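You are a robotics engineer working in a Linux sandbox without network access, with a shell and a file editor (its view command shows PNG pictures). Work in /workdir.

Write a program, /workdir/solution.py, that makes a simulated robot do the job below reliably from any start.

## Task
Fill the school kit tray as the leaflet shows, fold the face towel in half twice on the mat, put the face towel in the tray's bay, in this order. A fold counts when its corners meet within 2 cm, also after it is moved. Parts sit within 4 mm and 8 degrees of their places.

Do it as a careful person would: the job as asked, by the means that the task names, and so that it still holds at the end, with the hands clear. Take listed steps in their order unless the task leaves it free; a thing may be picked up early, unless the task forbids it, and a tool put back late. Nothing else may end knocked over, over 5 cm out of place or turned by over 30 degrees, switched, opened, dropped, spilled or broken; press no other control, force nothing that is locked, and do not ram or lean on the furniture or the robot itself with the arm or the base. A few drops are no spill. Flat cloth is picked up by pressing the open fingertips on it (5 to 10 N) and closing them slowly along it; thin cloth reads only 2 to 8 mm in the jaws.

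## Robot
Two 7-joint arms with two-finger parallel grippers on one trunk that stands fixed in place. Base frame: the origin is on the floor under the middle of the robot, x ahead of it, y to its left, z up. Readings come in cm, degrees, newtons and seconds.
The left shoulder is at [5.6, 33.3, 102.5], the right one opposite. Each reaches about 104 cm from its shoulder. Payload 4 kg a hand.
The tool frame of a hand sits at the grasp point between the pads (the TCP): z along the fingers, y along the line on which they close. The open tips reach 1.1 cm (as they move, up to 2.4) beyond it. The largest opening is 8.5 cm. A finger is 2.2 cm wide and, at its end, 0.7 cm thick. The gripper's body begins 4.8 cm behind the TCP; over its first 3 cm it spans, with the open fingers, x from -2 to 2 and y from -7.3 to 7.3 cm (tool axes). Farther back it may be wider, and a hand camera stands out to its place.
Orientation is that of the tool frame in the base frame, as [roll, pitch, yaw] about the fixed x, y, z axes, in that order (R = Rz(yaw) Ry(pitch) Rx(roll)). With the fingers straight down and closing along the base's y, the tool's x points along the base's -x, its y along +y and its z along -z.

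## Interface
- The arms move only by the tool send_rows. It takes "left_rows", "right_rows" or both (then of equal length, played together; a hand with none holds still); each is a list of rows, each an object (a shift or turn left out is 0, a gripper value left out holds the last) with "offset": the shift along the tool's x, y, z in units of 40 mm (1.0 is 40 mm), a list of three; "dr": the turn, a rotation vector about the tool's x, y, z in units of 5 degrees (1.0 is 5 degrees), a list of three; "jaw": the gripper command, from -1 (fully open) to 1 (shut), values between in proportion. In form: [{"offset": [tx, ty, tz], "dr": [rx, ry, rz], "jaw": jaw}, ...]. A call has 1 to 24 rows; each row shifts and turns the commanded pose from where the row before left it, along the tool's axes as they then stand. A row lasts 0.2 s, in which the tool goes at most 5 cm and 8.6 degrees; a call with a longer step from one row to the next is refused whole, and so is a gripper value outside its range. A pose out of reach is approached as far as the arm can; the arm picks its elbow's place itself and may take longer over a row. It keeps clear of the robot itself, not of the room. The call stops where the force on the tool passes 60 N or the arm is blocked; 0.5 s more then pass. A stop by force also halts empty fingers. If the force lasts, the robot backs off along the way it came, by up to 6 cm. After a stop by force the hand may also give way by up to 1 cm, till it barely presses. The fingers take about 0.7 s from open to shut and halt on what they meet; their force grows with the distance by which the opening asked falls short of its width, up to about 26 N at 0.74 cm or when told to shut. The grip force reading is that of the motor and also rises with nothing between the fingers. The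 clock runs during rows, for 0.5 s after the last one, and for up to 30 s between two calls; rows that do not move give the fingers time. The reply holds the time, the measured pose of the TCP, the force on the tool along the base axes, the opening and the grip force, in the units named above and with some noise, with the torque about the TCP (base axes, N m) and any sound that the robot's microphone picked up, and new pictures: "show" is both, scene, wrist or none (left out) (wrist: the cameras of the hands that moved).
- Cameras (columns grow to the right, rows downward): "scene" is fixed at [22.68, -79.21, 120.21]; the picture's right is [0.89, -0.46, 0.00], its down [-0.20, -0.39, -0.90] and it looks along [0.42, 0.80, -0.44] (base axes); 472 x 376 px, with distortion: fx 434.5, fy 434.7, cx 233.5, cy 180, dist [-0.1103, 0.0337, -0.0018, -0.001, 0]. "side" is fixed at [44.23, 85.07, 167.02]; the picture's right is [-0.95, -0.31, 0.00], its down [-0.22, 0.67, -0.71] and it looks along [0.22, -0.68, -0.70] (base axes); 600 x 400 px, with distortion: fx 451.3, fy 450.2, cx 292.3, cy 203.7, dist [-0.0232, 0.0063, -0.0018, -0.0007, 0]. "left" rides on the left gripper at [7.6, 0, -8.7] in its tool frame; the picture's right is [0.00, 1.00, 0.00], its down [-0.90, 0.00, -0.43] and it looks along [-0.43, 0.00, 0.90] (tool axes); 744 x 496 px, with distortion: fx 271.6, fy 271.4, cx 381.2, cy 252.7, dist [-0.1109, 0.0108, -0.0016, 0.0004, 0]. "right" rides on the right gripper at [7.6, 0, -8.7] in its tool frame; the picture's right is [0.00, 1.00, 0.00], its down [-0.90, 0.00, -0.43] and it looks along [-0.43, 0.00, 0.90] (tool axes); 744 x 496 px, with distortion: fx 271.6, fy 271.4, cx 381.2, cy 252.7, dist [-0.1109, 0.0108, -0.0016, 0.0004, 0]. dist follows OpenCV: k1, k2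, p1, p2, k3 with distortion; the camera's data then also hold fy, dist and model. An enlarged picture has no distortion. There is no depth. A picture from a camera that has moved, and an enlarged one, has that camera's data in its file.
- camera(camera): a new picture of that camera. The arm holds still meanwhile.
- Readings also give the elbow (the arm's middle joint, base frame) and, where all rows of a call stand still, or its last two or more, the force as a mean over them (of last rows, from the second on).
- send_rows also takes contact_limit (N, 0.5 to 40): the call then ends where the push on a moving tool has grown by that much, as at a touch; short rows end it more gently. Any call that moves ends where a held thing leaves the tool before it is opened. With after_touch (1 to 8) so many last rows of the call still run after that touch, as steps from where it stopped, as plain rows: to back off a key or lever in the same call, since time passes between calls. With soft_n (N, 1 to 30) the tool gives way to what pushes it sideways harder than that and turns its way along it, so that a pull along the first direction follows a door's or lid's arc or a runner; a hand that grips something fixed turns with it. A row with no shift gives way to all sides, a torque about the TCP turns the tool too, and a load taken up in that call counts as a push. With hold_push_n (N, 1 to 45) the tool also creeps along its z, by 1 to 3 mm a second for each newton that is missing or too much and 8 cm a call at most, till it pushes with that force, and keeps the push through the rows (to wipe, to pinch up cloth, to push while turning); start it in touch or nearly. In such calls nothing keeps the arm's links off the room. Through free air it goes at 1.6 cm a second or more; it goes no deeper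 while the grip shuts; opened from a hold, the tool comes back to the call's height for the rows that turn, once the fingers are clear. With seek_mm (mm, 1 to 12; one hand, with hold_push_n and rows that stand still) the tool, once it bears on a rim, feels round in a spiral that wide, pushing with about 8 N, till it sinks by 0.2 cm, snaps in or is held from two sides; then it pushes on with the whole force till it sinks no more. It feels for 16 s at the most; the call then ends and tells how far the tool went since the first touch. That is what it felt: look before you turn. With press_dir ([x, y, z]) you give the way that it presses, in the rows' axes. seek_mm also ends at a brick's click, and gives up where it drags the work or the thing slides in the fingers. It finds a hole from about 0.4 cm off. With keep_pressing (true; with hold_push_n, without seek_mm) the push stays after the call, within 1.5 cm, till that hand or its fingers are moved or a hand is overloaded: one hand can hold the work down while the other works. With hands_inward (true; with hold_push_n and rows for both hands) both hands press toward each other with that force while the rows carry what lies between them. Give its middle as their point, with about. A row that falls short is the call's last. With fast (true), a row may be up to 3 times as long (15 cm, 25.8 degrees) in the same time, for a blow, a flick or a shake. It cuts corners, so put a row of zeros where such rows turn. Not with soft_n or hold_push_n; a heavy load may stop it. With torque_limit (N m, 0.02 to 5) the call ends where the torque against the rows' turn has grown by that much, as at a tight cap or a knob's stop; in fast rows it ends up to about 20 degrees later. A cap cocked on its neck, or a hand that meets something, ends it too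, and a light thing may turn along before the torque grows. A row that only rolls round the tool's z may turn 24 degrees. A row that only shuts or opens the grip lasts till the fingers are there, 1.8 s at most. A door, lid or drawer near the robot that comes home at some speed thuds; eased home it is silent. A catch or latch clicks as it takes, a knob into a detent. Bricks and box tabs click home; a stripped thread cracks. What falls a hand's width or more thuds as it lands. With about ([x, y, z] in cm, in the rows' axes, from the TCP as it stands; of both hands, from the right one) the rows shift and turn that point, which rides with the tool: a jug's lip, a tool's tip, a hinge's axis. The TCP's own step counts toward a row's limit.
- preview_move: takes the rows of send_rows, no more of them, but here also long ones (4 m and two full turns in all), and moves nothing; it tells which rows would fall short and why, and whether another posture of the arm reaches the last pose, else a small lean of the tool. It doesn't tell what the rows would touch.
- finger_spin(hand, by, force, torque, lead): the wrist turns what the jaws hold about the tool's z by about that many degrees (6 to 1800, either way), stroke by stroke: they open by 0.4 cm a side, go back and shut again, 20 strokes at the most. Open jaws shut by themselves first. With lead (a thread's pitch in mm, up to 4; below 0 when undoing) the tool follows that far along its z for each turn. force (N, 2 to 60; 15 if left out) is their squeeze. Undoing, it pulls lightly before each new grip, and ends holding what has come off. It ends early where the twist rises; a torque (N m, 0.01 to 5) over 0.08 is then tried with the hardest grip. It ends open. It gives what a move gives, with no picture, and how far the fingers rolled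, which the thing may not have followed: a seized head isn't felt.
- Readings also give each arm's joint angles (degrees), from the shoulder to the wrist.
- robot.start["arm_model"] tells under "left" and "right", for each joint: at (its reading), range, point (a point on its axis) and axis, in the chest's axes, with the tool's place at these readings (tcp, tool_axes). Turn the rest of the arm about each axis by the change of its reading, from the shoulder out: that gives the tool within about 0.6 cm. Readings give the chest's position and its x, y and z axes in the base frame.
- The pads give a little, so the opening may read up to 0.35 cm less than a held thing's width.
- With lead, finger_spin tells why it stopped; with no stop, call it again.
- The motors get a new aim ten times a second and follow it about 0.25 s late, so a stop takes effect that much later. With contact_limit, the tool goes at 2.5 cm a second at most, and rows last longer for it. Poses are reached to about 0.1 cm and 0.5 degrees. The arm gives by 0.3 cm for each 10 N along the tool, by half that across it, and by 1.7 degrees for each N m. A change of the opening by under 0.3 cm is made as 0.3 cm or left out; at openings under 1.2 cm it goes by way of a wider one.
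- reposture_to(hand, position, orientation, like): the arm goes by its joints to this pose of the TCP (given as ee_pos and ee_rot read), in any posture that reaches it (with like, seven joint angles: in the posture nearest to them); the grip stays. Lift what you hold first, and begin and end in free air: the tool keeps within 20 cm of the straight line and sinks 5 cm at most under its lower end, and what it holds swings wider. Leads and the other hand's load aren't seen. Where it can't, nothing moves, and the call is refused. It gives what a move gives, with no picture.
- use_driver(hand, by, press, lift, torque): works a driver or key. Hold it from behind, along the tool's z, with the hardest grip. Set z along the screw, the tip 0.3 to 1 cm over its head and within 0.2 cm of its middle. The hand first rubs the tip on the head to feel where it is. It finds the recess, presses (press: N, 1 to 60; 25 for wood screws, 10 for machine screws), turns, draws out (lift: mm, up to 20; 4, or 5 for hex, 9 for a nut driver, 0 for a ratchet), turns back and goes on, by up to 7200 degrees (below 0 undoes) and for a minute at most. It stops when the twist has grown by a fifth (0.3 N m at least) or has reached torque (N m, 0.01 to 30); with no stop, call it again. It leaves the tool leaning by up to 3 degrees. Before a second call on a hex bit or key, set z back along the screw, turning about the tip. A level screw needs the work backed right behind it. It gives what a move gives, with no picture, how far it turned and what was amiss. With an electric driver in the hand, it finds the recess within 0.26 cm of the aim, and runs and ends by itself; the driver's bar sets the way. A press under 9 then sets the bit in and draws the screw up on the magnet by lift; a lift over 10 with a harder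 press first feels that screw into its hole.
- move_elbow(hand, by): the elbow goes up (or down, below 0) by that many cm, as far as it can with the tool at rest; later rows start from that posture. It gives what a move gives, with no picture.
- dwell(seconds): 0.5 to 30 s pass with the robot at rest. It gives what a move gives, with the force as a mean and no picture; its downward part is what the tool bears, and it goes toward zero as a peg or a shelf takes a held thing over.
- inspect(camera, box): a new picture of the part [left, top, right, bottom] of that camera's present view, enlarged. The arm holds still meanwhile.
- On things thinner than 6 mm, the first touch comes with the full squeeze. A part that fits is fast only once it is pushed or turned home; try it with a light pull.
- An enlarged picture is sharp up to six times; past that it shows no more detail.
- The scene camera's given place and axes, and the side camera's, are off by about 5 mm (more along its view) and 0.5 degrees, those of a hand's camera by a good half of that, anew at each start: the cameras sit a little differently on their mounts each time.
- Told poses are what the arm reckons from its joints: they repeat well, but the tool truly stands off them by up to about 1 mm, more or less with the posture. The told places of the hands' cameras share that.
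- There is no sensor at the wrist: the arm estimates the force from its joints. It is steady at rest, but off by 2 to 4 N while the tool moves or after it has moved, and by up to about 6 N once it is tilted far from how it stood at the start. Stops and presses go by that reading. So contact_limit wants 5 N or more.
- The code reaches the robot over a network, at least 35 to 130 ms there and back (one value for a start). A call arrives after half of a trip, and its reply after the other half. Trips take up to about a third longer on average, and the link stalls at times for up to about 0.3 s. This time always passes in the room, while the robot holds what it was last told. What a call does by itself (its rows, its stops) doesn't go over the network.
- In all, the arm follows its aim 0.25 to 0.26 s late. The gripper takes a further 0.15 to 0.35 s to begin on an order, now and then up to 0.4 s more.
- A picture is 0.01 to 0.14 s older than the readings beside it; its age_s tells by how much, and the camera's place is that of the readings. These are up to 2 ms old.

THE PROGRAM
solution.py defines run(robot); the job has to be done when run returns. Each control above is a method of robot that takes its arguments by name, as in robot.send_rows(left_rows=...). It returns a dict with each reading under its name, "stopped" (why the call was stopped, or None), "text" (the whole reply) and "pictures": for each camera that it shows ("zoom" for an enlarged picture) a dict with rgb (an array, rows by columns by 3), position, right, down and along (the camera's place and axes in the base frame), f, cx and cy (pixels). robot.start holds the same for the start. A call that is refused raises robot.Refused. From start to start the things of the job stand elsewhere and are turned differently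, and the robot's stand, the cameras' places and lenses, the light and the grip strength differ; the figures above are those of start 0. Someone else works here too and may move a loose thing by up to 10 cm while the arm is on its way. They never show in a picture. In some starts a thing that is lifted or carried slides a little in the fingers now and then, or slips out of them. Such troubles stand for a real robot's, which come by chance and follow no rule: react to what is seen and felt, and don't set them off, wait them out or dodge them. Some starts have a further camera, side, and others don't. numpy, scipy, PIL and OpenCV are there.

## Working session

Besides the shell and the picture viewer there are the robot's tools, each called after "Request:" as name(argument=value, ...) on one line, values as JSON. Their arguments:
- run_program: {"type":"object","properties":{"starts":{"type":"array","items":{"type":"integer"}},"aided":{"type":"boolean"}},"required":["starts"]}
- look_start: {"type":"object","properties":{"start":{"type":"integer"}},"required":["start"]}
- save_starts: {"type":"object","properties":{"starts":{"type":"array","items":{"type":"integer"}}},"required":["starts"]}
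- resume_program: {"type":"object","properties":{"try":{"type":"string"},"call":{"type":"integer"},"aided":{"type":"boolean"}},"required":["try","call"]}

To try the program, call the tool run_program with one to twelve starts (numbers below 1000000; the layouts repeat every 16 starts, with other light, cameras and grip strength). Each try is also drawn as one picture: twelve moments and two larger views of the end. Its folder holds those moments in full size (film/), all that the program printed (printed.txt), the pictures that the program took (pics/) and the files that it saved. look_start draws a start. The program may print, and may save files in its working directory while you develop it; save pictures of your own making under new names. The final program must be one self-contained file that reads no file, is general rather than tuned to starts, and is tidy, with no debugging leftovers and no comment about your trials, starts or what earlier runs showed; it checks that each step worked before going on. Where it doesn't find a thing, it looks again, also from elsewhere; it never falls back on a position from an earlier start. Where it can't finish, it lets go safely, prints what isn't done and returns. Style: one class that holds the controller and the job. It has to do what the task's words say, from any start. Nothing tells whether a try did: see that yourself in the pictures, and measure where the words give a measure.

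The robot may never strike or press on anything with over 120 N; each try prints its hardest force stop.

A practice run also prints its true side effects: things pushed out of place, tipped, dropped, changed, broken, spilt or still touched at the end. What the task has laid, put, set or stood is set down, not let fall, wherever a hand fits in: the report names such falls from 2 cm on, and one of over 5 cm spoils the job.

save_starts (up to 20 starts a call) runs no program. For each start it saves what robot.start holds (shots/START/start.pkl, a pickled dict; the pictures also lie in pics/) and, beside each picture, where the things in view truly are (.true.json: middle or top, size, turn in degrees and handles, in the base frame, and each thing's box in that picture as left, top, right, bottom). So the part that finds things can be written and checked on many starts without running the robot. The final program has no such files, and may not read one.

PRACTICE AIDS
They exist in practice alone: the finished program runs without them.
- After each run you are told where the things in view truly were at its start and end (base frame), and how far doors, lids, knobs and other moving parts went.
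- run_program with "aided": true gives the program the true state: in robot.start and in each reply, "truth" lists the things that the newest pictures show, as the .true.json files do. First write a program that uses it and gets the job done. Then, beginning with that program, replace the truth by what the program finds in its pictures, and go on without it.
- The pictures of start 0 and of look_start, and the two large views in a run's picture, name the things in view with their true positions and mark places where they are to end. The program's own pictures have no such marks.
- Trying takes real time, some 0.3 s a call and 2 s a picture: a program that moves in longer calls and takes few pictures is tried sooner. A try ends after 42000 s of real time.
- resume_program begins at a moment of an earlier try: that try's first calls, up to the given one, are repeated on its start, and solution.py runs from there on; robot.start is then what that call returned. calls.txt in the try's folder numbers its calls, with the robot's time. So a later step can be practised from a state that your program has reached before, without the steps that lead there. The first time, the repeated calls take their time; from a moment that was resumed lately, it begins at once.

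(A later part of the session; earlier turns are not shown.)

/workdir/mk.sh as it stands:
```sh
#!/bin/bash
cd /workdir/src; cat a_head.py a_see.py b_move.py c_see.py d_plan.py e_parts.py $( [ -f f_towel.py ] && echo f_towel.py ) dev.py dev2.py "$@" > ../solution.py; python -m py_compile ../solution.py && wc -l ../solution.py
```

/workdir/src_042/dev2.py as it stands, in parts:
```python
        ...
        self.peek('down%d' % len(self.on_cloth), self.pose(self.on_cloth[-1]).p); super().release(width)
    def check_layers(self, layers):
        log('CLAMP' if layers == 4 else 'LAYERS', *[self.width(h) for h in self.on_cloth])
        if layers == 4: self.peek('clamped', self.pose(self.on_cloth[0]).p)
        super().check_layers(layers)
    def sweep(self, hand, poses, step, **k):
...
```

```bash
cd /workdir && sed -i 's/def check_layers(self, layers):/def check_layers(self, layers, share=1.):/; s/super().check_layers(layers)/super().check_layers(layers, share)/' src/dev2.py && cat src/dev.py src/dev2.py src/x12.py src/x0.py && cat src/f_towel.py
```

```text
import pickle, time, builtins
np.set_printoptions(suppress=True, precision=2, linewidth=220)
_log = open('log.txt', 'w')
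def log(*a): builtins.print(*a, file=_log, flush=True)
TRUE = {NOTEBOOK: 'yellow squared notebook', ERASER: 'eraser', HIGHLIGHTER: 'highlighter', CRAYONS: 'crayon box', TUBE: 'pencil tube', GLUE: 'glue stick'}
def txt(pose): return '%s yaw %.1f tilt %.1f' % (pose.p, heading(pose.R[:, 0]), np.degrees(np.arccos(min(1, pose.R[2, 2]))))
class Logged(KitPacker):
    n = 0; tag = ''
    def __init__(self, robot):
        super().__init__(robot); self.shots = []; self.t0 = time.time(); self.known = {}; self.note(robot.start)
    def note(self, r):
        for t in r.get('truth', []): self.known[t['name']] = t
    def call(self, control, **a):
        self.n += 1
        slip = None
        try: r = super().call(control, **a)
        except self.robot.Refused as e:
            log(self.n, control, 'REFUSED', e); raise
        except Failed as e:
            slip = e; r = self.state; r['pictures'] = {}
        self.note(r)
        extra = [l for l in r['text'].split('\n') if not l.startswith(('left_', 'right_', 'time', 'chest', 'truth')) and 'joints allow' not in l]
        for h in HANDS:
            if h + '_rows' in a or a.get('hand') == h:
                s = self.state
                log(self.n, 't%.0f' % s['time'], control[:4], len(a.get(h + '_rows', [])), h[0].upper(), self.pose(h).p, 'F', s[h + '_contact_force'], 'w', s[h + '_grip_width'], s[h + '_grip_force'], 'q', np.round(s[h + '_joint angles']).astype(int).tolist(), r['stopped'] or '', *extra)
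        for cam, p in (r.get('pictures') or {}).items():
            self.shots.append(dict(n=self.n, cam=cam, of=a.get('camera', cam), box=a.get('box'), tag=self.tag, pic={k: v for k, v in p.items() if k != 'rgb'}, truth=r.get('truth'),
                                   poses={h: tuple(self.pose(h)) for h in HANDS}, widths={h: self.width(h) for h in HANDS}, tray=self.tray and tuple(self.tray),
                                   places={q.name: tuple(v) for q, v in self.places.items()}, extra=getattr(self, 'extra', None)))
            pickle.dump(self.shots, open('shots.pkl', 'wb'))
            log(self.n, 'picture', cam, self.tag)
        if slip: raise slip
        return r
    def follow(self, paths, **k):
        ok = super().follow(paths, **k)
        for h, p in paths.items():
            e = p[-1].inverse() @ self.pose(h)
            a = Rotation.from_matrix(e.R).as_rotvec(degrees=True) @ p[-1].R.T
            log('      err', self.pose(h).p - p[-1].p, a)
        return ok
    def plan(self, part, tray, places):
        c, legs = super().plan(part, tray, places)
        log('PLAN', part.name, '%.0f' % c, ' + '.join('%s lean %d az %d->%d skew %g' % (l.hand, l.grip.lean, heading(((l.source or l.target) @ l.grip.tool).R[:, 1]) + 90, heading((l.target @ l.grip.tool).R[:, 1]) + 90, l.grip.skew) for l in legs or []))
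        return c, legs
    def tp(self, part):
        t = self.known.get(TRUE[part])
        return t and (np.array(t['centre']), t['tilt'], t['yaw'])
    def cmp(self, part, pose):
        t = self.tp(part)
        return '%s %s' % (part.name, txt(pose)) + (' | centre err %s true tilt %s yaw %s' % (pose.apply(part.size[2] / 2 * UP) - t[0], t[1], t[2]) if t else '')
    def step(self, name, *a):
        self.tag = name; log('==', name, *a, 'real %.0f' % (time.time() - self.t0))
    def set_tray(self, pose):
        super().set_tray(pose); b = self.known.get("tray's bay")
        log('   tray', txt(self.tray), *(('err', self.tray.apply(BAY)[:2] - b['top'][:2], '%.1f' % wrap(heading(self.tray.R[:, 0]) - b['yaw'] - 90, 180)) if b else ()))
    def calibrate(self, hand):
        self.step('calibrate'); old = self.mount[hand]; super().calibrate(hand); d = old.inverse() @ self.mount[hand]
        log('   mount', hand, d.p, Rotation.from_matrix(d.R).as_rotvec(degrees=True))
    def find_loose_parts(self):
        self.step('survey'); super().find_loose_parts()
        for p in self.places: log('   found', self.cmp(p, self.places[p]))
    def examine(self, part, point):
        self.step('examine', part.name, point); r = super().examine(part, point)
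        log('   examined', r and self.cmp(part, self.places[part])); return r
    def unwind(self, hand): self.step('unwind'); print('[unwind]', end=' '); super().unwind(hand)
    def locate(self, part, *a):
        r = super().locate(part, *a); log('   locate', part.name, '%.2f' % r[0], r[1] and txt(r[1])); return r
    def shift_tray(self, goal): self.step('shift'); super().shift_tray(goal)
    def take(self, part, leg): self.step('take ' + part.name); super().take(part, leg)
    def insert(self, hand, likeness): self.step('insert'); super().insert(hand, likeness)
    def pass_on(self, *a): self.step('pass'); super().pass_on(*a)
    def stand_down(self, *a): self.step('stand down'); super().stand_down(*a)
    def check_seat(self, part, hand):
        self.step('check seat')
        try: super().check_seat(part, hand)
        finally: log('RESULT', self.cmp(part, self.seat(part)))
    def measure_held(self, hand, at_tray):
        part, old = self.held[hand]; r = super().measure_held(hand, at_tray); new = self.held[hand][1]
        d = old.tool.inverse() @ new.tool
        log('   HELD', self.cmp(part, self.pose(hand) @ new.tool.inverse()), 'change', d.p, Rotation.from_matrix(d.R).as_rotvec(degrees=True)); return r
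    def recover(self, troubles):
        if troubles: self.step('recover', troubles[-1]); print('[%d: %s]' % (len(self.seated), troubles[-1]), end=' ')
        super().recover(troubles)
    def mark(self, tag, hand=None):
        if hand: self.tag = tag; self.call('camera', camera=hand)
        t = self.known.get('face towel')
        if not t: return
        C = np.array(t['own_corners']); sp = norm(C[:, None, :2] - C[None, :, :2]).max()
        log('TOWEL', tag, C.tolist(), t['top_z'], t['lies_open'], 'spread %.1f' % sp); self.marks[tag] = C; return sp
    marks = {}
    def peek(self, tag, point):
        pic = self.robot.start['pictures']['scene']; c = View(pic, camera_pose(pic), []).project(point); self.tag = tag
        c = np.clip(c, [62, 50], [409, 325])
        self.call('inspect', camera='scene', box=[int(x) for x in np.r_[c - [62, 50], c + [62, 50]]]); self.mark(tag)
    def pinch(self, spots, layers):
        try: super().pinch(spots, layers)
        finally: log('PINCH', [self.width(h) for h in spots]); self.peek('pinched%d' % layers, list(spots.values())[-1].p)
    def release(self, width):
        self.peek('down%d' % len(self.on_cloth), self.pose(self.on_cloth[-1]).p); super().release(width)
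    def check_layers(self, layers, share=1.):
        log('CLAMP' if layers == 4 else 'LAYERS', *[self.width(h) for h in self.on_cloth])
        if layers == 4: self.peek('clamped', self.pose(self.on_cloth[0]).p)
        super().check_layers(layers, share)
    def sweep(self, hand, poses, step, **k):
        if step == .5: self.peek('laid', self.pose(hand).p)
        if len(poses) == len(LAYING) - 1 and self.on_cloth:
            super().sweep(hand, poses[:2], step, **k); self.peek('hanging', self.pose(hand).p - 10 * UP); poses = poses[2:]
        super().sweep(hand, poses, step, **k)
    def see_towel(self, around, height, size, state):
        self.step('see towel'); r = super().see_towel(around, height, size, state); log('   cloth', txt(r[2]), np.ptp(r[2].local(r[1]), axis=0)[:2]); self.mark('seen%.1f' % height); return r
    def see_corner(self, hand, frame, x, y, expected, height, tol):
        self.tag = 'corner'; r = super().see_corner(hand, frame, x, y, expected, height, tol); t = self.known.get('face towel')
        if t:
            d = (r - np.array(t['own_corners'])) @ frame.R; log('   CORNER', hand, x, y, 'vs expected', (r - expected) @ frame.R, 'vs truth', *[(i, d[i, :2]) for i in range(4) if norm(d[i, :2]) < 4])
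        return r
    def plan_stowing(self, edge):
        r = super().plan_stowing(edge); log('STOW', r[0], self.bench.local(r[1].p), r[2][2], heading(r[3].R[:, 0] @ self.tray.R)); return r
    def overhang(self, cloth, corner, spot):
        r = super().overhang(cloth, corner, spot); log('SLID', spot.local(r.p)); return r
    def put_towel_down(self):
        import sys, traceback
        if self.tag != 'end': log('TROUBLE', getattr(self, 'last', None)); print('[towel: %s]' % getattr(self, 'last', None), end=' ')
        super().put_towel_down()
    def right_notebook(self):
        if P.get('lean'):
            seat = self.seat(NOTEBOOK); holds = list(itertools.product(HANDS, self.grips(NOTEBOOK, False)))
            ends = self.best_ends(NOTEBOOK, holds, seat, self.obstacles(self.tray, self.places, NOTEBOOK), False)
            cost, (hand, grip) = cheapest((cost, holds[i]) for i, (cost, _) in ends.items()); self.park(OTHER[hand])
            self.travel(hand, self.hover(hand, seat @ grip.tool), width=3.3); self.move({hand: seat @ grip.tool}, contact_limit=8)
            self.move({hand: (seat @ grip.tool).shifted(P['lean'] * 1.95 * seat.R[:, 0])}, .2); self.move({hand: seat @ grip.tool}, .4); self.rise(hand, 4)
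        self.step('right notebook'); super().right_notebook()
    def clear_up(self): self.step('end'); super().clear_up()
    def check_bay(self):
        try: super().check_bay()
        finally:
            t = self.known.get('face towel'); log('INBAY', t and self.tray.local(t['centre']) - BAY); self.peek('final', self.tray.p)
def _noted(name):
    def f(self, *a):
        try: return getattr(KitPacker, name)(self, *a)
        except Failed as e:
            import traceback; self.last = e; log(traceback.format_exc()); raise
    setattr(Logged, name, f)
for _n in ('first_fold', 'second_fold', 'stow', 'put_in', 'fill_tray'): _noted(_n)
P = {}
_fit = fit
def fit(shape, pose, frame, spread, views, others):
    t = time.process_time(); r = _fit(shape, pose, frame, spread, views, others); d = frame.inverse() @ r[0] @ pose.inverse() @ frame
    if len(views) < 3 and spread[0] != .5: log('      fit support %.2f' % r[1], d.p, Rotation.from_matrix(d.R).as_rotvec(degrees=True), '%.1fs' % (time.process_time() - t))
    return r
def run(robot):
    import traceback
    b = Logged(robot); log('P', P)
    try:
        b.find_bench(); around, side = b.persist(b.first_fold); b.folded = b.persist(b.second_fold, around, side); b.persist(b.stow); b.check_bay()
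    except Exception as e:
        log(traceback.format_exc()); print('ERROR', repr(e))
def run(robot):
    import traceback
    b = Logged(robot); log('P', P)
    try: b.work()
    except Exception as e:
        log(traceback.format_exc()); print('CRASH', repr(e))

    # ------------------------------------------------------------------ folding the towel

    @staticmethod
    def patches(view, height):
        """The outlines of the patches of towel in a view, the largest first, taken to lie at a height over the table."""
        mask = cv2.morphologyEx(view.colours['pink'].astype(np.uint8), cv2.MORPH_OPEN, np.ones((2, 2)), anchor=(0, 0))
        pieces = sorted(cv2.findContours(mask, cv2.RETR_EXTERNAL, cv2.CHAIN_APPROX_NONE)[0], key=cv2.contourArea, reverse=True)
        if not pieces or cv2.contourArea(pieces[0]) < 800:
            raise Failed('the towel is not to be seen')
        return [view.on_level(piece[:, 0].astype(float), TABLE + height) - height * UP for piece in pieces if cv2.contourArea(piece) > 60]

    def look_down(self, point):
        """A picture of the bench round a point, from the nearer hand."""
        over = Pose(at(point - 16 * self.bench.R[:, 0], TABLE + 25), self.bench.R @ tool(0, 28))
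        hand = self.free_hand(over)
        self.travel(hand, self.within_reach(hand, over), width=8.5)
        return self.look(hand)

    def see_towel(self, around, height, size, state):
        """Finds the towel, turned nearly as `around`, and makes sure that it has the size of a state: (view, outline, pose)."""
        point = around.p
        for aside in (0, 6 * Y, -6 * Y):
            view = self.look_down(point + aside)
            outline = self.patches(view, height)[0]
            (x, y), _, angle = cv2.minAreaRect(outline[:, :2].astype(np.float32))
            cloth = place(x, y, TABLE, heading(around.R[:, 0]) + wrap(angle - heading(around.R[:, 0]), 90))
            if np.abs(np.ptp(cloth.local(outline), axis=0)[:2] - size).max() < 2.5:
                return view, outline, cloth
            point = cloth.p
        raise Failed('the towel does not lie ' + state)

    def see_halved(self, around):
        return self.see_towel(around, 1., (TOWEL + 1.2, TOWEL / 2 + .6), 'folded in half')[1:]

    def see_folded(self, around):
        """A view of the twice folded towel, its frame (x from the four corners across it) and where those corners lie."""
        view, outline, cloth = self.see_towel(around @ place(yaw=45), 1.8, TOWEL / 2 + .8, 'folded twice')
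        return view, cloth @ place(yaw=-45), self.corner(outline, cloth, -1, 1)

    @staticmethod
    def corner(outline, frame, x, y):
        """Where the outermost edges of the layers meet; the signs x and y tell the corner in a frame."""
        points = frame.local(outline) * [x, y, 1]
        near = points[norm(points - points[points[:, :2].sum(1).argmax()]) < 2.8]
        return frame.apply(near.max(0) * [x, y, 1])

    def see_corner(self, hand, frame, x, y, expected, height, tolerance):
        """Finds a corner of the towel from where a hand stands; x and y tell which one in a frame."""
        view = self.look(hand)
        near = np.vstack([np.zeros((0, 3))] + [patch for patch in self.patches(view, height) if norm(patch - expected).min() < 3.5])
        fingers = hand_shape(round(self.width(hand), 1), 1.)  # they mirror the towel's colour
        near = near[~fingers.hides(self.pose(hand), view.pose.p, near + height * UP, .15) & (norm(near - expected) < 7)]
        if not len(near) or norm(self.corner(near, frame, x, y) - expected) > tolerance:
            raise Failed('the towel is not where it was')
        return self.corner(near, frame, x, y)

    def stance(self, hand, frames, lean, azimuths=(-90, 90), width=3.):
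        """The best tool axes for fingertips that ride in a frame which takes several poses: (cost, axes)."""
        things = self.obstacles(self.tray, self.places, None)
        options = []
        for azimuth in azimuths:
            poses = [fingertips(frame.p, frame.R @ tool(azimuth, lean), 0) for frame in frames]
            cost = sum(strain(hand, pose) for pose in poses) + lean / 8
            if cost < np.inf:
                cost += sum(above(-hand_gap(pose, width, thing), -1, .3) for pose in poses for thing, _ in things)
            options.append((cost, tool(azimuth, lean)))
        return cheapest(options)

    def pinch(self, spots, layers):
        """Presses open fingertips on the towel and closes them along it; spots are the poses of the touch."""
        for height in (3, 0):
            goals = {hand: fingertips(spot.p + (layers * .55 + height) * UP, spot.R, PINCH) for hand, spot in spots.items()}
< truncated lines 239-241 >
...+ [{'jaw': jaw(opening)} for opening in np.linspace(PINCH, 0, 5)[1:]]
        down = -next(iter(spots.values())).R[2]
        self.on_cloth = list(spots)
        self.call('send_rows', **{hand + '_rows': rows for hand in spots}, hold_push_n=7, press_dir=down.tolist())
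        self.check_layers(layers)

    def check_layers(self, layers, share=1.):
        if min(map(self.width, self.on_cloth)) < share * LEAST_WIDTH[layers]:
            raise Slipped('not all layers of the towel are in the fingers')

    def carry(self, holds, corners, step=1.8):
        """Moves pinched cloth along a broken line of (x, y, z, yaw); holds are the fingertips' poses in the moving frame."""
        corners = np.array(corners)
        corners[:, 3] = np.unwrap(corners[:, 3], period=360)
        frames = [place(*values) for values in polyline(corners, step)]
        paths = {hand: [self.within_reach(hand, fingertips(*(frame @ hold), 0)) for frame in frames] for hand, hold in holds.items()}
        if not self.follow(paths):
            raise Failed('the arms cannot carry the towel there')

    @contextlib.contextmanager
    def lifted(self, holds, corners, layers):
        """Lifts pinched cloth along a broken line, and lays it back as it was if that or the look that follows fails."""
        gone = 2
        try:
            self.carry(holds, corners[:2])
            self.check_layers(layers, .85)
            gone = len(corners)
            self.carry(holds, corners[1:])
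            self.check_layers(layers, .7)
            yield
        except Failed:
            back = place(*corners[0]) @ place(-1.5, 0, .8)
            self.carry(holds, corners[1:gone][::-1] + way(back, (0, 0, 0)))
            raise

    def release(self, width):
        hands, self.on_cloth = self.on_cloth, []
        self.call('send_rows', **{hand + '_rows': [{'jaw': jaw(width)}] for hand in hands})
        self.move({hand: self.within_reach(hand, self.pose(hand).shifted(5 * UP)) for hand in hands}, 1.4)

    def plan_first_fold(self, cloth, span):
        """Chooses the edge to lift: the fold's frame, each hand's side in it, how far the edge is drawn, and the tools' axes."""
        options = []
        for frame, lean in itertools.product((cloth, cloth @ place(yaw=90)), (20, 28, 35)):
            sides = {hand: SIDE[hand] * np.sign(frame.R[1, 1]) for hand in HANDS}
            top = frame.local(self.bench.apply(MAT))[0] - 20
            stances = {hand: self.stance(hand, [frame @ place(x, side * span, z) for x, z in ((-13.5, 0), (top, 13), (top + 17, 4))], lean)
                       for hand, side in sides.items()}
            options.append((sum(cost for cost, _ in stances.values()), (frame, sides, top, {hand: R for hand, (_, R) in stances.items()})))
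        cost, plan = cheapest(options)
        if cost == np.inf:
            raise Failed('the hands do not reach the towel')
        return plan

    def first_fold(self):
        """Lays one edge of the open towel on the opposite one, a hand at each corner.

        Returns the halved towel's frame, whose x is the way of the second fold, and the side of its open edges.
        """
        mat, inset = self.bench @ place(*MAT), np.array([1.6, 1.2, 0])
        span = TOWEL / 2 - inset[1] - .25
        _, outline, cloth = self.see_towel(mat, .45, TOWEL + .8, 'open')
        frame, sides, top, axes = self.plan_first_fold(cloth, span)
        onward = -np.sign(frame.local(self.tray.apply(BAY))[1] - frame.local(mat.p)[1])
        corners = {hand: self.corner(outline, frame, -1, side) for hand, side in sides.items()}
        for hand in HANDS:
            self.travel(hand, self.within_reach(hand, fingertips(corners[hand] + 9 * UP, frame.R @ axes[hand], PINCH)), width=PINCH)
            self.elbow_up(hand, 2)
        corners = {hand: self.see_corner(hand, frame, -1, side, corners[hand], .5, 1.5) for hand, side in sides.items()}
        edge = between(corners, sides)
        self.pinch({hand: Pose(corners[hand] + edge.R @ (inset * [1, -side, 0]), edge.R @ axes[hand]) for hand, side in sides.items()}, 1)

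        frame = Pose(frame.p, edge.R)
        start = frame.local(edge.p) + inset[0] * X
        aside = start[1] + np.clip(frame.local(mat.apply(-1.5 * Y))[1] - start[1], -2, 2)
        rise = way(frame, start + .2 * UP, start + [-1, 0, 5], (top, aside, 13), (top + 5, aside, 13), (top + 9, aside, 10))
        with self.lifted({hand: Pose(side * span * Y, axes[hand]) for hand, side in sides.items()}, rise, 1):
            corners = {hand: self.see_corner(hand, frame, 1, side, frame.apply([top + 21, aside + side * TOWEL / 2, 0]), .6, 5)
                       for hand, side in sides.items()}
        # What the jaws have gathered unrolls as they open; they gather more where the fingers point into the cloth.
        flaps = {hand: 3.7 - .3 * np.sign(side * axes[hand][1, 2]) for hand, side in sides.items()}
        lead = 1.05 * onward + .3  # the inner layer gains on the outer one in the second fold, so it starts behind
        end = between({hand: corners[hand] - flaps[hand] * frame.R[:, 0] for hand in HANDS}, sides) @ place(0, lead)
        slack = {hand: Pose(side * (span - .3) * Y, axes[hand]) for hand, side in sides.items()}
        self.carry(slack, rise[-1:] + way(end, (-4, 0, 6.5), (-1.5, 0, 4), (0, 0, 1.5)), 1.4)
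        self.release(3.)
        self.move({hand: self.within_reach(hand, self.pose(hand).shifted([0, 5 * SIDE[hand], 6])) for hand in HANDS})
        return end @ place(-3.5, 0, 0, 90 * onward), -onward

    def second_fold(self, around, open_side):
        """Lays one end of the halved towel on the other, holding the middle of that end; returns the folded towel's frame."""
        outline, frame = self.see_halved(around)
        across = -open_side * 7.4
        start, end = (self.corner(outline, frame, x, open_side) for x in (-1, 1))
        points = [start + frame.R @ [2, across, 0], frame.p + 12 * UP, end + frame.R @ [-4, across, 3]]
        cost, (hand, axes) = cheapest((cost, (hand, axes)) for hand in HANDS for lean in (10, 20, 28, 35)
                                      for cost, axes in [self.stance(hand, [Pose(point, frame.R) for point in points], lean)])
        if cost == np.inf:
            raise Failed('the hands do not reach the towel')
        self.park(OTHER[hand])
        self.travel(hand, self.within_reach(hand, fingertips(points[0] + frame.R @ [15, 0, 10], frame.R @ axes, 0)), width=1.3)
        before = self.see_corner(hand, frame, 1, open_side, end, 1.1, 2)
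        self.move({hand: self.within_reach(hand, fingertips(points[0] + 10 * UP, frame.R @ axes, PINCH))}, width=PINCH)
        inset, tilt = next(self.scoops)
        spot = Pose(self.see_corner(hand, frame, -1, open_side, start, .6, 2), frame.R) @ place(inset, across)
        holds = {hand: Pose(np.zeros(3), axes)}
        self.pinch({hand: spot @ Pose(np.zeros(3), turn(Y, -tilt) @ axes)}, 2)

        rise = way(spot, (0, 0, .5), (.5, 0, 5), (6, 0, 10.5), (12, 0, 12), (15, 0, 10))
        with self.lifted(holds, rise, 2):
            view, behind = self.look(hand), spot.apply(box_points((0, -7, .4), (5, 7, .5), 1.))
            if view.read(view.colours['pink'].astype(np.float32), view.project(behind)[None]).mean() > .1:
                raise Failed('a layer of the towel has stayed behind')
            end = Pose(self.see_corner(hand, frame, 1, open_side, end, 1.1, 5), frame.R)
        gathered = end.local(before)[0]
        end = end @ place(.25 * (open_side > 0) - inset - .25 - .9 * gathered, across + .4 * open_side)
        self.carry(holds, rise[-1:] + way(end, (-3.5, 0, 7), (-1.2, 0, 4.5), (0, 0, 2.5)), 1.4)
        self.release(3.5)
        return end @ place(-4, 0, 0, 180 + 45 * open_side)

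    # ------------------------------------------------------------------ putting the towel in the bay

    def front_edge(self, view):
        """A frame like the bench's, on the edge where the bright table top ends."""
        offsets = np.arange(FRONT_EDGE - 6, FRONT_EDGE + 6, .05)
        centre = self.bench.local(view.pose.p)[1]
        grid = self.bench.apply([[(u, centre + v, 0) for u in offsets] for v in range(-24, 25, 2)])
        light = np.median(view.read(view.rgb.sum(2, np.float32), view.project(grid)), 0)
        return self.bench @ place(offsets[ndimage.gaussian_filter1d(light, 4, order=1).argmax()])

    def slide(self, *poses):
        """Slides the folded towel from its pose through others, pressing the open fingertips on its middle."""
        frames = [pose.shifted(2 * UP) for start, end in zip(poses, poses[1:]) for pose in [start] + arc(start, end, 6, 30)]
        cost, (hand, axes) = cheapest((cost, (hand, axes)) for hand in HANDS for lean in (0, 12, 24)
                                      for cost, axes in [self.stance(hand, frames, lean, range(0, 360, 15), 6.)])
        if cost == np.inf:
            raise Failed('the hands do not reach the towel')
        self.park(OTHER[hand])
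        self.travel(hand, self.within_reach(hand, fingertips(poses[0].p + 6 * UP, poses[0].R @ axes, 6)), width=6)
        self.move({hand: fingertips(poses[0].p + 2.2 * UP, poses[0].R @ axes, 6)}, 2.)
        for start, end in zip(poses, poses[1:]):
            held = start.inverse() @ self.pose(hand)
            rows = [{}] * 3 + self.rows(hand, [frame @ held for frame in arc(start, end, 1.5, 7.5)])
            self.call('send_rows', **{hand + '_rows': rows[:24]}, hold_push_n=8, press_dir=(-axes[2]).tolist())
        with contextlib.suppress(Slipped):  # cloth that bulges between the fingers counts as held
            self.move({hand: self.pose(hand).shifted(2 * UP)}, 1., width=6.5)
        self.rise(hand, 4, 2.)

    def plan_stowing(self, edge):
        """Chooses the hand, the spot on the table's edge, the tool's axes, and the frame in the bay to lay the towel along."""
        options = []
        for hand, v, side, lean, yaw in itertools.product(HANDS, (24, 29, 34), (-90, 90), (-30, -20, -10, 0, 10), (-45, 45)):
            spot, axes, bay = edge @ place(0, v), tool(side, lean), self.tray @ place(*BAY, yaw)
            cost = np.mean([strain(hand, tilted(frame, x, z, min(tilt, 55), width, axes))
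                            for frame, keys in ((spot, REACHING + CLAMPING[-1:] + LIFTING), (bay, LAYING + LEAVING)) for x, z, tilt, width in keys])
            options.append((cost + (lean / 40) ** 2, (hand, spot, axes, bay)))
        cost, plan = cheapest(options)
        if cost == np.inf:
            raise Failed('no hand can take the towel to the bay')
        return plan

    def overhang(self, cloth, corner, spot):
        """Slides the folded towel till its four corners stand out over the table's edge; returns the spot where they do."""
        for _ in range(4):
            beyond, aside, _ = spot.local(corner)
            if abs(beyond + OVERHANG) < .8 and abs(aside) < 4 and angle_between(cloth, spot) < 12:
                return spot @ place(0, aside)
            goal = spot @ place(norm(cloth.p - corner) - OVERHANG)
            self.slide(cloth, *[Pose((goal @ place(6)).p, cloth.R)] * int(goal.local(cloth.p)[0] > 8), goal)
            _, cloth, corner = self.see_folded(goal)
            self.folded = cloth
        raise Failed('the towel does not slide')

    def stow(self):
        """Clamps all four corners of the folded towel at the table's edge, and lays the towel in the bay."""
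        self.check_tray()
        view, cloth, corner = self.see_folded(self.folded)
        if np.abs(self.tray.local(cloth.p)[:2]).max() < 15:
            return
        hand, spot, axes, bay = self.plan_stowing(self.front_edge(view))
        spot = self.overhang(cloth, corner, spot)
        reaching, clamping, lifting = ([tilted(spot, *key, axes) for key in keys] for keys in (REACHING, CLAMPING, LIFTING))
        laying, leaving = ([tilted(bay, *key, axes) for key in keys] for keys in (LAYING, LEAVING))
        self.park(OTHER[hand])
        self.travel(hand, reaching[0], width=8.5)
        try:
            self.sweep(hand, reaching[1:], 1.3)
            self.sweep(hand, clamping, 1.3, width=[opening for *_, opening in CLAMPING])
            self.grip(hand, 0)
            self.on_cloth = [hand]
            self.check_layers(4)
        except Failed:
            self.on_cloth = []
            self.sweep(hand, [reaching[-1], reaching[1], reaching[0]], 1.3, width=8.5)
            raise
        self.sweep(hand, lifting + laying[:1], 2.)
        self.check_layers(1)
        self.sweep(hand, laying[1:], 1.3)
        self.on_cloth = []
        self.sweep(hand, leaving[:1], .5, width=LEAVING[0][3])
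        self.sweep(hand, leaving[1:], 1.3)
        self.folded = bay

    def check_bay(self):
        _, cloth, _ = self.see_folded(self.folded)
        if np.abs(self.tray.local(cloth.p) - BAY).max() > (BAY_SIZE - TOWEL / 2) / 2 + .5:
            raise Failed('the towel does not lie within the bay')

    # ------------------------------------------------------------------ the job

    def put_towel_down(self):
        """Lowers the hands that hold the towel to the bench, and opens them."""
        if self.on_cloth:
            with contextlib.suppress(Failed):
                self.move({hand: Pose(at(self.pose(hand).p, min(self.pose(hand).p[2], TABLE + 5)), self.pose(hand).R)
                           for hand in self.on_cloth}, contact_limit=8)
            self.release(3.5)

    def persist(self, step, *arguments):
        """Runs a step with the towel; after a failure the hands let go, and the step begins anew with a fresh look."""
        for _ in range(3):
            with contextlib.suppress(Failed):
                return step(*arguments)
            self.put_towel_down()
        return step(*arguments)

    def clear_up(self):
        """Lets go of everything, leaves the tray where it stood and takes the hands away."""
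        steps = [self.put_towel_down, self.empty_hands] + [functools.partial(self.park, hand) for hand in HANDS]
        if self.bench and norm(self.tray.p - self.bench.p) > 4:
            steps.insert(2, functools.partial(self.shift_tray, self.bench))
        for step in steps:
            with contextlib.suppress(Failed, self.robot.Refused):
                step()

    def work(self):
        to_do = ['fill the tray', 'fold the towel', 'put the towel in the bay']
        try:
            self.find_bench()
            self.fill_tray()
            to_do.pop(0)
            self.folded = self.persist(self.second_fold, *self.persist(self.first_fold))
            self.see_folded(self.folded)
            to_do.pop(0)
            self.persist(self.stow)
            self.check_bay()
        except (Failed, self.robot.Refused) as trouble:
            print('Not done: %s (%s).' % ('; '.join(to_do), trouble))
        else:
            print('Done: the tray is filled, and the towel lies folded in its bay.')
        self.clear_up()
```

```bash
cd /workdir && cat src/a_head.py src/b_move.py
```

```text
"""Fills the school kit tray, folds the face towel twice and lays it in the tray's bay.

Lengths are in cm and angles in degrees, in the robot's base frame. The frame of the tray, and of
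a part that sits in it, has x from the bay toward the sockets, y to the left and z up.
"""
import contextlib
import functools
import itertools
from collections import namedtuple

import cv2
import numpy as np
from scipy import ndimage, spatial
from scipy.spatial.transform import Rotation

X, Y, UP = np.eye(3)
HANDS = ('left', 'right')
SIDE = {'left': 1, 'right': -1}
OTHER = {'left': 'right', 'right': 'left'}
SHOULDER = {'left': np.array([6, 33, 102.5]), 'right': np.array([6, -33, 102.5])}
UPPER_ARM, FOREARM, WRIST = 42.1, 31.4, 30.95
LEAST_BEND = 6.  # the wrist flips where it straightens
TABLE = 73.0
CLEAR = TABLE + 17.5

TRAY_HEIGHT, FLOOR = 3.5, .4
BAY, BAY_SIZE = np.array([-5., 0, 0]), 19.2
MAT = np.array([1, 31.5, 0])
LEAFLET = np.array([(u, v, z) for u, z in ((17.5, 0), (24, 0), (32, 25.5), (38, 25.5)) for v in (1, 61)])
TOWEL, TOWEL_THICKNESS = 30.2, .6
CABINET = (-2, -40, 0), (30, -24, 50)
FRONT_EDGE = -19.
PULL = 11.  # how far the tray is drawn toward the robot while it is filled
SECOND_GRIP = 7.
PINCH = 4.5  # the opening of the jaws as they are pressed on cloth
SCOOPS = (1.9, 5), (1.5, 8), (2.3, 3)  # distances from the towel's end, and tilts, at which the outer finger takes both layers
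LEAST_WIDTH = {1: .15, 2: .49, 4: .8}  # what the jaws read with so many layers of towel in them
OVERHANG = 5.3  # how far the folded towel's corners are slid over the table's edge

# The hand's ways with the folded towel, as (x, z, tilt, opening): from the table's edge, and from the middle of the bay.
REACHING = ((-9, 5, 55, 8.5), (-8, -4.8, 72, 8.5), (-.7, -4.8, 75, 8.5), (-.8, -3.8, 75, 8.5), (-1.6, -2.2, 75, 8.5), (-2, -.9, 75, 8.5))
CLAMPING = tuple(np.linspace(REACHING[-1], (-1.9, -.2, 67, 1.8), 14)[1:])
LIFTING = ((0, 6, 40, 1.3), (4, 17, 25, 1.3), (5, 23, 25, 1.3))
LAYING = ((6, 23, 25, 1.3), (10.5, 19, 28, 1.3), (10.5, 17.5, 28, 1.3), (4.5, 13, 30, 1.3), (-3, 6, 33, 1.3), (-6.2, 1.8, 33, 1.3))
LEAVING = ((-6.2, 1.8, 33, 3.5), (-9, 6, 33, 3.5), (-9.5, 11, 30, 3.5))

# The share of red in each colour, and its share of blue as the imaginary part.
COLOURS = {'beige': [.375 + .27j], 'mat': [.24 + .31j, .3 + .29j], 'pink': [.47 + .28j, .43 + .3j, .4 + .315j, .372 + .328j], 'teal': [.14 + .435j, .25 + .385j],
           'white': [.338 + .315j], 'brown': [.46 + .2j], 'yellow': [.54 + .05j, .49 + .12j], 'red': [.6 + .17j, .69 + .12j],
           'green': [.24 + .2j, .3 + .17j], 'blue': [.18 + .52j, .24 + .46j], 'purple': [.37 + .41j]}
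TABLE_COLOUR = np.array([.375, .355, .27])
GROUND = ('beige', 'mat', 'pink', 'teal')
UNSEEN = .35

# cap: the length of the upper end that has the colour; socket and hole: the place and size of its opening in the tray.
Part = namedtuple('Part', 'name size round colour cap socket hole')
NOTEBOOK = Part('notebook', (.7, 9.4, 14.6), False, 'yellow', 10.5, (13.5, 0), (.91, 9.7))
ERASER = Part('eraser', (1.25, 2.2, 5.6), False, 'white', 5.6, (13.21, 7.51), (1.47, 2.48))
HIGHLIGHTER = Part('highlighter', (1.6, 1.6, 9.), True, 'green', 9., (13.21, -7.41), (1.8,))
CRAYONS = Part('crayon box', (2.3, 6.1, 9.5), False, 'red', 9.5, (8., 5.61), (2.58, 6.39))
TUBE = Part('pencil tube', (3.6, 3.6, 10.), True, 'blue', 2.8, (8., -2.), (3.82,))
GLUE = Part('glue stick', (2., 2., 8.5), True, 'purple', 2.6, (8., -7.11), (2.21,))
SPIRAL = .4  # the share of the notebook's width that is its binding
LEAFLET_ORDER = (NOTEBOOK, ERASER, HIGHLIGHTER, CRAYONS, TUBE, GLUE)


class Pose(namedtuple('Pose', 'p R')):
    """A place and a rotation matrix; a @ b chains two poses."""

    def __matmul__(self, other):
        return Pose(self.p + self.R @ other.p, self.R @ other.R)

    def inverse(self):
        return Pose(-self.p @ self.R, self.R.T)

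    def shifted(self, by):
        return Pose(self.p + by, self.R)

    def apply(self, points):
        return np.asarray(points, float) @ self.R.T + self.p

    def local(self, points):
        return (np.asarray(points, float) - self.p) @ self.R


# tool: the TCP in the part's frame; skew: by how much the jaws meet the part askew before they shut.
Grip = namedtuple('Grip', 'tool width lean skew cost')
# One hand's share of a part's way: it takes the part at `source` and brings it to `target`.
Leg = namedtuple('Leg', 'hand grip source target')


def ending(legs, target):
    return legs[:-1] + [legs[-1]._replace(target=target)]


def turn(axis, degrees):
    return Rotation.from_rotvec(np.radians(degrees) * np.asarray(axis, float)).as_matrix()


def rz(degrees):
    return turn(UP, degrees)


def place(x=0., y=0., z=0., yaw=0.):
    return Pose(np.array([x, y, z], float), rz(yaw))


def norm(v):
    return np.linalg.norm(v, axis=-1)


def unit(v):
    return v / np.maximum(norm(v), 1e-9)[..., None]


def flat(v):
    return unit(np.asarray(v, float) * [1, 1, 0])


def at(p, z):
    return np.array([p[0], p[1], z], float)


def heading(v):
    return np.degrees(np.arctan2(v[..., 1], v[..., 0]))


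def wrap(angle, period=360.):
    return (angle + period / 2) % period - period / 2


def above(value, limit, scale):
    """A cost that grows with the square of the excess over a limit."""
    return (np.maximum(value - limit, 0) / scale) ** 2


def cheapest(options):
    return min(options, key=lambda option: option[0], default=(np.inf, None))


def tool(azimuth, lean=0.):
    """Fingers down and leaning toward the azimuth, the camera on that side, the jaws closing across."""
    return rz(azimuth) @ turn(Y, -lean) @ np.diag([1., -1, -1])


def jaw(width):
    return float(np.clip(1 - width / 4.25, -1, 1))


def tip(width):
    """How far the fingertips stand beyond the TCP at an opening."""
    return 2.4 - 5.715 * (1 - np.sqrt(1 - ((width / 2 - .52) / 5.715) ** 2))


def hand_boxes(width):
    """The hand at an opening, as boxes in the tool frame: (middles, half sizes)."""
    h, t = width / 2, tip(width)
    knuckle, elbow = h + 3.3, 6.2 + .13 * width
    finger = [(-1.1, 1.1, h, h + .7, t - 3.75, t), (-1.1, 1.1, h, h + 1.35, t - 4.2, t - .65),
              (-1.95, 1.95, h + .2, h + 1.4, t - 7, t - 3.5), (-1.35, 1.35, h, knuckle, t - 5.7, t - 4.2),
              (-1.35, 1.35, h, max(knuckle, (knuckle + elbow) / 2), t - 7.4, t - 5.7), (-1.35, 1.35, 0, elbow, -9, t - 7.4)]
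    body = [(-2, 2, -4.2, 4.2, -10, -4.7), (-3.8, 3.8, -3.8, 3.8, -14, -10), (-5.5, -3.2, -1.5, 1.5, -11.9, -8.2),
            (6.4, 9.6, -1.5, 1.5, -11.4, -8.2), (3, 7, -.8, .8, -12.5, -10), (3, 7.7, -4.6, 4.6, -16.7, -13.5),
            (-4.6, 4.6, -4.6, 4.6, -36, -14)]
    boxes = np.array(finger + [(a, b, -d, -c, e, f) for a, b, c, d, e, f in finger] + body).reshape(-1, 3, 2)
    return boxes.mean(2), np.diff(boxes)[..., 0] / 2


def box_points(low, high, spacing):
    """Points spread over the faces of a box."""
    axes = [np.linspace(a, b, int(np.ceil((b - a) / spacing)) + 1) for a, b in zip(low, high)]
    points = np.stack(np.meshgrid(*axes), -1).reshape(-1, 3)
    return points[((points == low) | (points == high)).any(1)]


@functools.lru_cache(None)
def hand_points(width, spacing):
    return np.vstack([box_points(m - s, m + s, spacing) for m, s in zip(*hand_boxes(width))])


def part_points(part, spacing=1.2):
    a, b, height = part.size
    points = box_points((-a / 2, -b / 2, 0), (a / 2, b / 2, height), spacing)
    if part.round:
        points[:, :2] *= np.minimum(1, a / 2 / np.maximum(norm(points[:, :2]), 1e-6))[:, None]
    return points


def hand_gap(hand_pose, width, points):
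    """The least distance between the hand and some points; below zero where they meet."""
    local = hand_pose.local(points)
    local = local[(np.abs(local[:, :2]) < 13).all(1) & (local[:, 2] < 6)]
    if not len(local):
        return 3.
    middles, halves = hand_boxes(width)
    return min(3., (np.abs(local[:, None] - middles) - halves).max(2).min())


def wrist_offset(hand, pose):
    return pose.p - WRIST * pose.R[:, 2] - SHOULDER[hand]


def roll(hand, pose):
    """Roughly the last joint's angle: zero with the camera on the side away from the shoulder."""
    return -heading(flat(wrist_offset(hand, pose)) @ pose.R)


def joints(hand, pose):
    """Shoulder, elbow (as high as it goes), wrist and TCP."""
    offset = wrist_offset(hand, pose)
    span, along = norm(offset), unit(offset)
    ahead = np.clip((UPPER_ARM ** 2 + span ** 2 - FOREARM ** 2) / (2 * span), 0, UPPER_ARM)
    elbow = ahead * along + np.sqrt(UPPER_ARM ** 2 - ahead ** 2) * unit(UP - along[2] * along)
    return np.array([0 * UP, elbow, offset, pose.p - SHOULDER[hand]]) + SHOULDER[hand]


def wrist_angles(hand, pose):
    """How far the wrist bends toward the shoulder, how far it bends in all, and how far the tool is twisted."""
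    shoulder, elbow, wrist, _ = joints(hand, pose)
    forearm, fingers = unit(wrist - elbow), pose.R[:, 2]
    inward = np.cross(flat(np.cross(UP, wrist - shoulder)), forearm)
    twist = wrap(heading(np.cross(forearm, fingers) @ pose.R) + 90)
    return np.degrees(np.arctan2(fingers @ inward, fingers @ forearm)), np.degrees(np.arccos(fingers @ forearm)), twist


def strain(hand, pose):
    """How near a pose, and the 4 cm over it, come to the arm's limits; infinite beyond them."""
    offset = wrist_offset(hand, pose)
    span = norm(offset)
    if not 28 < span < 72.4 or norm(offset + 4 * UP) > 72.9:
        return np.inf
    inward, bend, twist = wrist_angles(hand, pose)
    twist = max(abs(twist), abs(roll(hand, pose)))
    if inward < LEAST_BEND or bend > 110 or twist > 150:
        return np.inf
    crowding = above(-norm((pose.p - SHOULDER[OTHER[hand]])[:2]), -40, 1.)
    return above(span, 66, 3) + above(-span, -36, 3) + above(-inward, -16, 4) + above(bend, 90, 10) + above(twist, 80, 35) + crowding


def polyline(corners, step):
    """Points at even steps along a broken line, from the first step to its end."""
    corners = np.array(corners, float)
    run = np.r_[0, np.cumsum(norm(np.diff(corners[:, :3], axis=0)))]
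    marks = np.linspace(0, run[-1], int(run[-1] / step) + 2)[1:]
    return np.stack([np.interp(marks, run, column) for column in corners.T], 1)


def way(frame, *points):
    """Points given in a level frame, as (x, y, z, yaw) in the base frame."""
    return [(*frame.apply(point), heading(frame.R[:, 0])) for point in points]


def arc(start, end, step, turning):
    """Level frames at even steps from one to another."""
    yaw, angle = heading(start.R[:, 0]), heading(end.R[:, 0] @ start.R)
    count = int(max(norm(end.p - start.p) / step, abs(angle) / turning)) + 1
    return [place(*start.p + t * (end.p - start.p), yaw + t * angle) for t in np.arange(1, count + 1) / count]


def between(corners, sides):
    """The frame in the middle of an edge: its y runs from the corner on side -1 to that on side 1."""
    along = sum(sides[hand] * corners[hand] for hand in HANDS)
    return place(*sum(corners.values()) / 2, heading(along) - 90)


def fingertips(point, R, width):
    """The pose of a hand whose rounded fingertips rest on a point."""
    return Pose(point + .5 * UP - (tip(width) - .5) * R[:, 2] + .6 * np.clip(4 * R[2, 0], -1, 1) * R[:, 0], R)


def tilted(frame, x, z, tilt, width, axes):
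    """The pose of a hand that tilts toward a frame's x, one finger under the other and its tip at x and z."""
    R = frame.R @ turn(Y, -tilt)
    return Pose(frame.apply([x, 0, z]) + R @ (width / 2 * X - tip(width) * axes[:, 2]), R @ axes)


def angle_between(a, b):
    return np.degrees(Rotation.from_matrix(a.R.T @ b.R).magnitude())


class Failed(Exception):
    """A step did not work."""


class Slipped(Failed):
    """A thing has slipped out of the fingers."""


class Moved(Failed):
    """A part is not where it was seen."""

    def __init__(self, part):
        super().__init__('the %s is not where it was' % part.name)
        self.part = part


class KitPacker:
    """The controller of both arms, and the job."""

    def __init__(self, robot):
        self.robot = robot
        self.state = dict(robot.start)
        self.aim = {hand: self.pose(hand) for hand in HANDS}
        self.mount = {hand: self.pose(hand).inverse() @ camera_pose(robot.start['pictures'][hand]) for hand in HANDS}
        self.gains = dict.fromkeys(HANDS, 1.)
        self.bench = self.tray = self.stand = self.folded = None
        self.places, self.seated, self.held, self.astray, self.on_cloth = {}, [], {}, {}, []
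        self.shunned = []  # (hand, pose) that an arm has failed to take
        self.scoops = itertools.cycle(SCOOPS)

    # ------------------------------------------------------------------ moving

    def call(self, control, **arguments):
        reply = getattr(self.robot, control)(**arguments)
        self.state.update(reply)
        for hand in HANDS:
            if hand + '_rows' in arguments or arguments.get('hand') == hand:
                self.aim[hand] = self.pose(hand)
        if 'left the tool' in (reply.get('stopped') or ''):
            raise Slipped('something slipped out of the fingers')
        return reply

    def pose(self, hand):
        return Pose(np.array(self.state[hand + '_ee_pos'], float),
                    Rotation.from_euler('xyz', self.state[hand + '_ee_rot'], degrees=True).as_matrix())

    def width(self, hand):
        return self.state[hand + '_grip_width']

    @staticmethod
    def line(hand, start, end, step=4.6, turning=7.5):
        """Poses from start to end, a row apart; the tool rolls the way that keeps its last joint in range."""
        axis = np.cross(start.R[:, 2], end.R[:, 2])
        swing = np.degrees(np.arctan2(norm(axis), start.R[:, 2] @ end.R[:, 2]))
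        wanted = roll(hand, end) - roll(hand, start)
        twist = wanted + wrap(heading(end.R[:, 0] @ turn(unit(axis), swing) @ start.R) - wanted)
        count = int(max(norm(end.p - start.p) / step, np.hypot(swing, twist) / turning)) + 1
        return [Pose(start.p + t * (end.p - start.p), turn(unit(axis), swing * t) @ start.R @ rz(twist * t))
                for t in np.arange(1, count + 1) / count]

    def rows(self, hand, path):
        rows, last = [], self.aim[hand]
        for pose in path:
            change = last.inverse() @ pose
            vector = Rotation.from_matrix(change.R).as_rotvec(degrees=True)
            count = int(max(norm(change.p) / 4.95, norm(vector) / 8.5)) + 1
            for i in range(count):
                offset = Rotation.from_rotvec(-vector * i / count, degrees=True).apply(change.p / count)
                rows.append({'offset': (offset / 4).tolist(), 'dr': (vector / count / 5).tolist()})
            last = pose
        return rows

    def follow(self, paths, width=None, **options):
        """Plays paths of one or both hands together, with one opening or one for each row; tells whether they ran to their end."""
        rows = {hand: self.rows(hand, path) for hand, path in paths.items()}
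        count = max(map(len, rows.values()))
        for some in rows.values():
            some += [{} for _ in range(count - len(some))]
            for row, opening in zip(some, () if width is None else np.atleast_1d(width)):
                row['jaw'] = jaw(opening)
        for i in range(0, count, 24):
            reply = self.call('send_rows', **{hand + '_rows': some[i:i + 24] for hand, some in rows.items()}, **options)
            if reply['stopped'] or 'out of reach' in reply['text']:
                return False
        for hand, path in paths.items():  # friction stops the arm a little short of its aim
            self.aim[hand] = self.pose(hand).shifted(.6 * np.clip(path[-1].p - self.pose(hand).p, -.15, .15))
        return True

    def move(self, goals, step=4.6, **options):
        return self.follow({hand: self.line(hand, self.pose(hand), goal, step) for hand, goal in goals.items()}, **options)

    def sweep(self, hand, poses, step, **options):
        """Moves a hand straight from pose to pose."""
        path = [self.pose(hand)]
        for pose in poses:
            path += self.line(hand, path[-1], pose, step, 5.)
        if not self.follow({hand: path[1:]}, **options):
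            raise Failed('the %s arm is held up' % hand)

    def rise(self, hand, by, step=1.2):
        self.move({hand: self.pose(hand).shifted(by * UP)}, step)

    def grip(self, hand, width):
        self.call('send_rows', **{hand + '_rows': [{'jaw': jaw(width)}]})

    def bulk(self, hand, spacing):
        """Points of a hand and what it holds, in the tool frame."""
        points = hand_points(self.width(hand), 2 * spacing)
        if hand not in self.held:
            return points
        part, grip = self.held[hand]
        return np.vstack([points, grip.tool.local(part_points(part, spacing))])

    def raised(self, hand, pose, level):
        return pose.shifted(max(0., level - pose.apply(self.bulk(hand, 50.))[:, 2].min()) * UP)

    def within_reach(self, hand, pose):
        """Leans a pose about its lowest point till the arm reaches it with a bent wrist; near the shoulder it rises."""
        bulk = self.bulk(hand, 50.)
        for _ in range(60):
            offset = wrist_offset(hand, pose)
            too_far = norm(offset) > 72.6
            if norm(offset) < 27:
                pose = pose.shifted(.5 * UP)
                continue
            if not too_far and wrist_angles(hand, pose)[0] >= LEAST_BEND:
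                break
            pivot = min(pose.apply(bulk), key=lambda point: point[2])
            lean = turn(unit(np.cross(offset, offset + SHOULDER[hand] - pivot)) if too_far else flat(np.cross(UP, offset)), 1.)
            pose = Pose(pivot + lean @ (pose.p - pivot), lean @ pose.R)
        return pose

    def lifts(self, hand, path):
        """How far each pose of a path has to rise: an empty hand passes over everything, a load as low as is safe."""
        if hand not in self.held:
            bulk = self.bulk(hand, 50.)
            return np.array([max(0., CLEAR - pose.apply(bulk)[:, 2].min()) for pose in path])
        tops = np.vstack([points for points, _ in self.obstacles(self.tray, self.places, None)[1:]])
        tree, bulk, lifts = spatial.cKDTree(tops[:, :2]), self.bulk(hand, 1.5), []
        for pose in path:
            points = pose.apply(bulk)
            margin = min(4., 1.3 + .2 * min(norm((pose.p - end.p)[:2]) for end in (path[0], path[-1])))
            pairs = spatial.cKDTree(points[:, :2]).sparse_distance_matrix(tree, margin, output_type='ndarray')
            lifts.append(np.r_[0, TABLE + 3.5 - points[:, 2], tops[pairs['j'], 2] + 2 - points[pairs['i'], 2]].max())
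        return ndimage.maximum_filter1d(lifts, 5)

    def route(self, hand, goal):
        """A path straight up, across above what is on the bench, and straight down to the goal."""
        start = self.pose(hand)
        level = [start] + self.line(hand, start, goal, 1.5 if hand in self.held else 2.3, 3.75)
        for i in range(1, len(level) - 1):
            inward = wrist_angles(hand, level[i])[0]
            lean = np.clip(20 - inward, 0, 3 * min(i, len(level) - 1 - i))
            level[i] = Pose(level[i].p, turn(flat(np.cross(UP, wrist_offset(hand, level[i]))), lean) @ level[i].R)
        across = [pose.shifted(lift * UP) for pose, lift in zip(level, self.lifts(hand, level))]
        path = self.line(hand, start, across[0], 3.) + across[::2] + across[-1:] * 2 + self.line(hand, across[-1], goal, 3.)
        return [self.within_reach(hand, pose) for pose in path[:-1]] + [goal]

    def travel(self, hand, goal, width=None):
        """Takes a hand to a pose over the top of everything, in another posture of the arm if need be."""
        swivel, shoulder, _, _, _, wrist, _ = self.state[hand + '_joint angles']
        if hand not in self.held and (wrist < -LEAST_BEND or shoulder < -8 and abs(swivel) > 80):
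            self.unwind(hand)
        if not self.follow({hand: self.route(hand, goal)}, width=width):
            self.unwind(hand)
            if not self.follow({hand: self.route(hand, goal)}, width=width):
                self.shunned.append((hand, goal))
                raise Failed('the %s arm cannot get there' % hand)

    def unwind(self, hand):
        """Draws a hand back, high over the bench, and gives the arm its plain posture: elbow up, wrist unwound."""
        self.move({hand: self.within_reach(hand, self.raised(hand, self.pose(hand), CLEAR + 6))})
        here, azimuth = self.pose(hand), 5 * SIDE[hand]
        spot = at(SHOULDER[hand] + 40 * rz(azimuth)[:, 0], CLEAR + 16)
        self.move({hand: Pose(spot, tool(azimuth + roll(hand, here) * -.8))})
        self.elbow_up(hand, 2)
        for lean in (0, 45):
            with contextlib.suppress(self.robot.Refused):
                orientation = Rotation.from_matrix(tool(azimuth, lean)).as_euler('xyz', degrees=True)
                return self.call('reposture_to', hand=hand, position=spot.tolist(), orientation=orientation.tolist(),
                                 like=[-5., 10., 0., 100., 0., 65. - lean, 0.])
            here = self.pose(hand)
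            wrist = here.p - WRIST * here.R[:, 2]
            swing = np.cross(here.R[:, 2], unit(wrist - self.state[hand + '_elbow']))
            R = turn(unit(swing), np.degrees(np.arcsin(norm(swing)))) @ here.R
            self.move({hand: Pose(spot, R)})

    def elbow_up(self, hand, least=5):
        gain = joints(hand, self.pose(hand))[1, 2] - self.state[hand + '_elbow'][2]
        if gain > least:
            with contextlib.suppress(self.robot.Refused):
                self.call('move_elbow', hand=hand, by=float(gain - .5))

    def park(self, hand):
        rest = Pose(np.array([43, 52 * SIDE[hand], 100.]), tool(0, 10))
        if norm(self.pose(hand).p - rest.p) > 2:
            self.travel(hand, rest)
            self.elbow_up(hand)
```

```bash
cd /workdir && ./mk.sh x12.py && grep -n "check_layers" solution.py && tail -8 solution.py
```

```text
1903 ../solution.py
1498:        self.check_layers(layers)
1500:    def check_layers(self, layers, share=1.):
1519:            self.check_layers(layers, .85)
1522:            self.check_layers(layers, .7)
1684:            self.check_layers(4)
1690:        self.check_layers(1)
1847:    def check_layers(self, layers, share=1.):
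1850:        super().check_layers(layers, share)
    return r
def run(robot):
    import traceback
    b = Logged(robot); log('P', P)
    try:
        b.find_bench(); around, side = b.persist(b.first_fold); b.folded = b.persist(b.second_fold, around, side); b.persist(b.stow); b.check_bay()
    except Exception as e:
        log(traceback.format_exc()); print('ERROR', repr(e))
```

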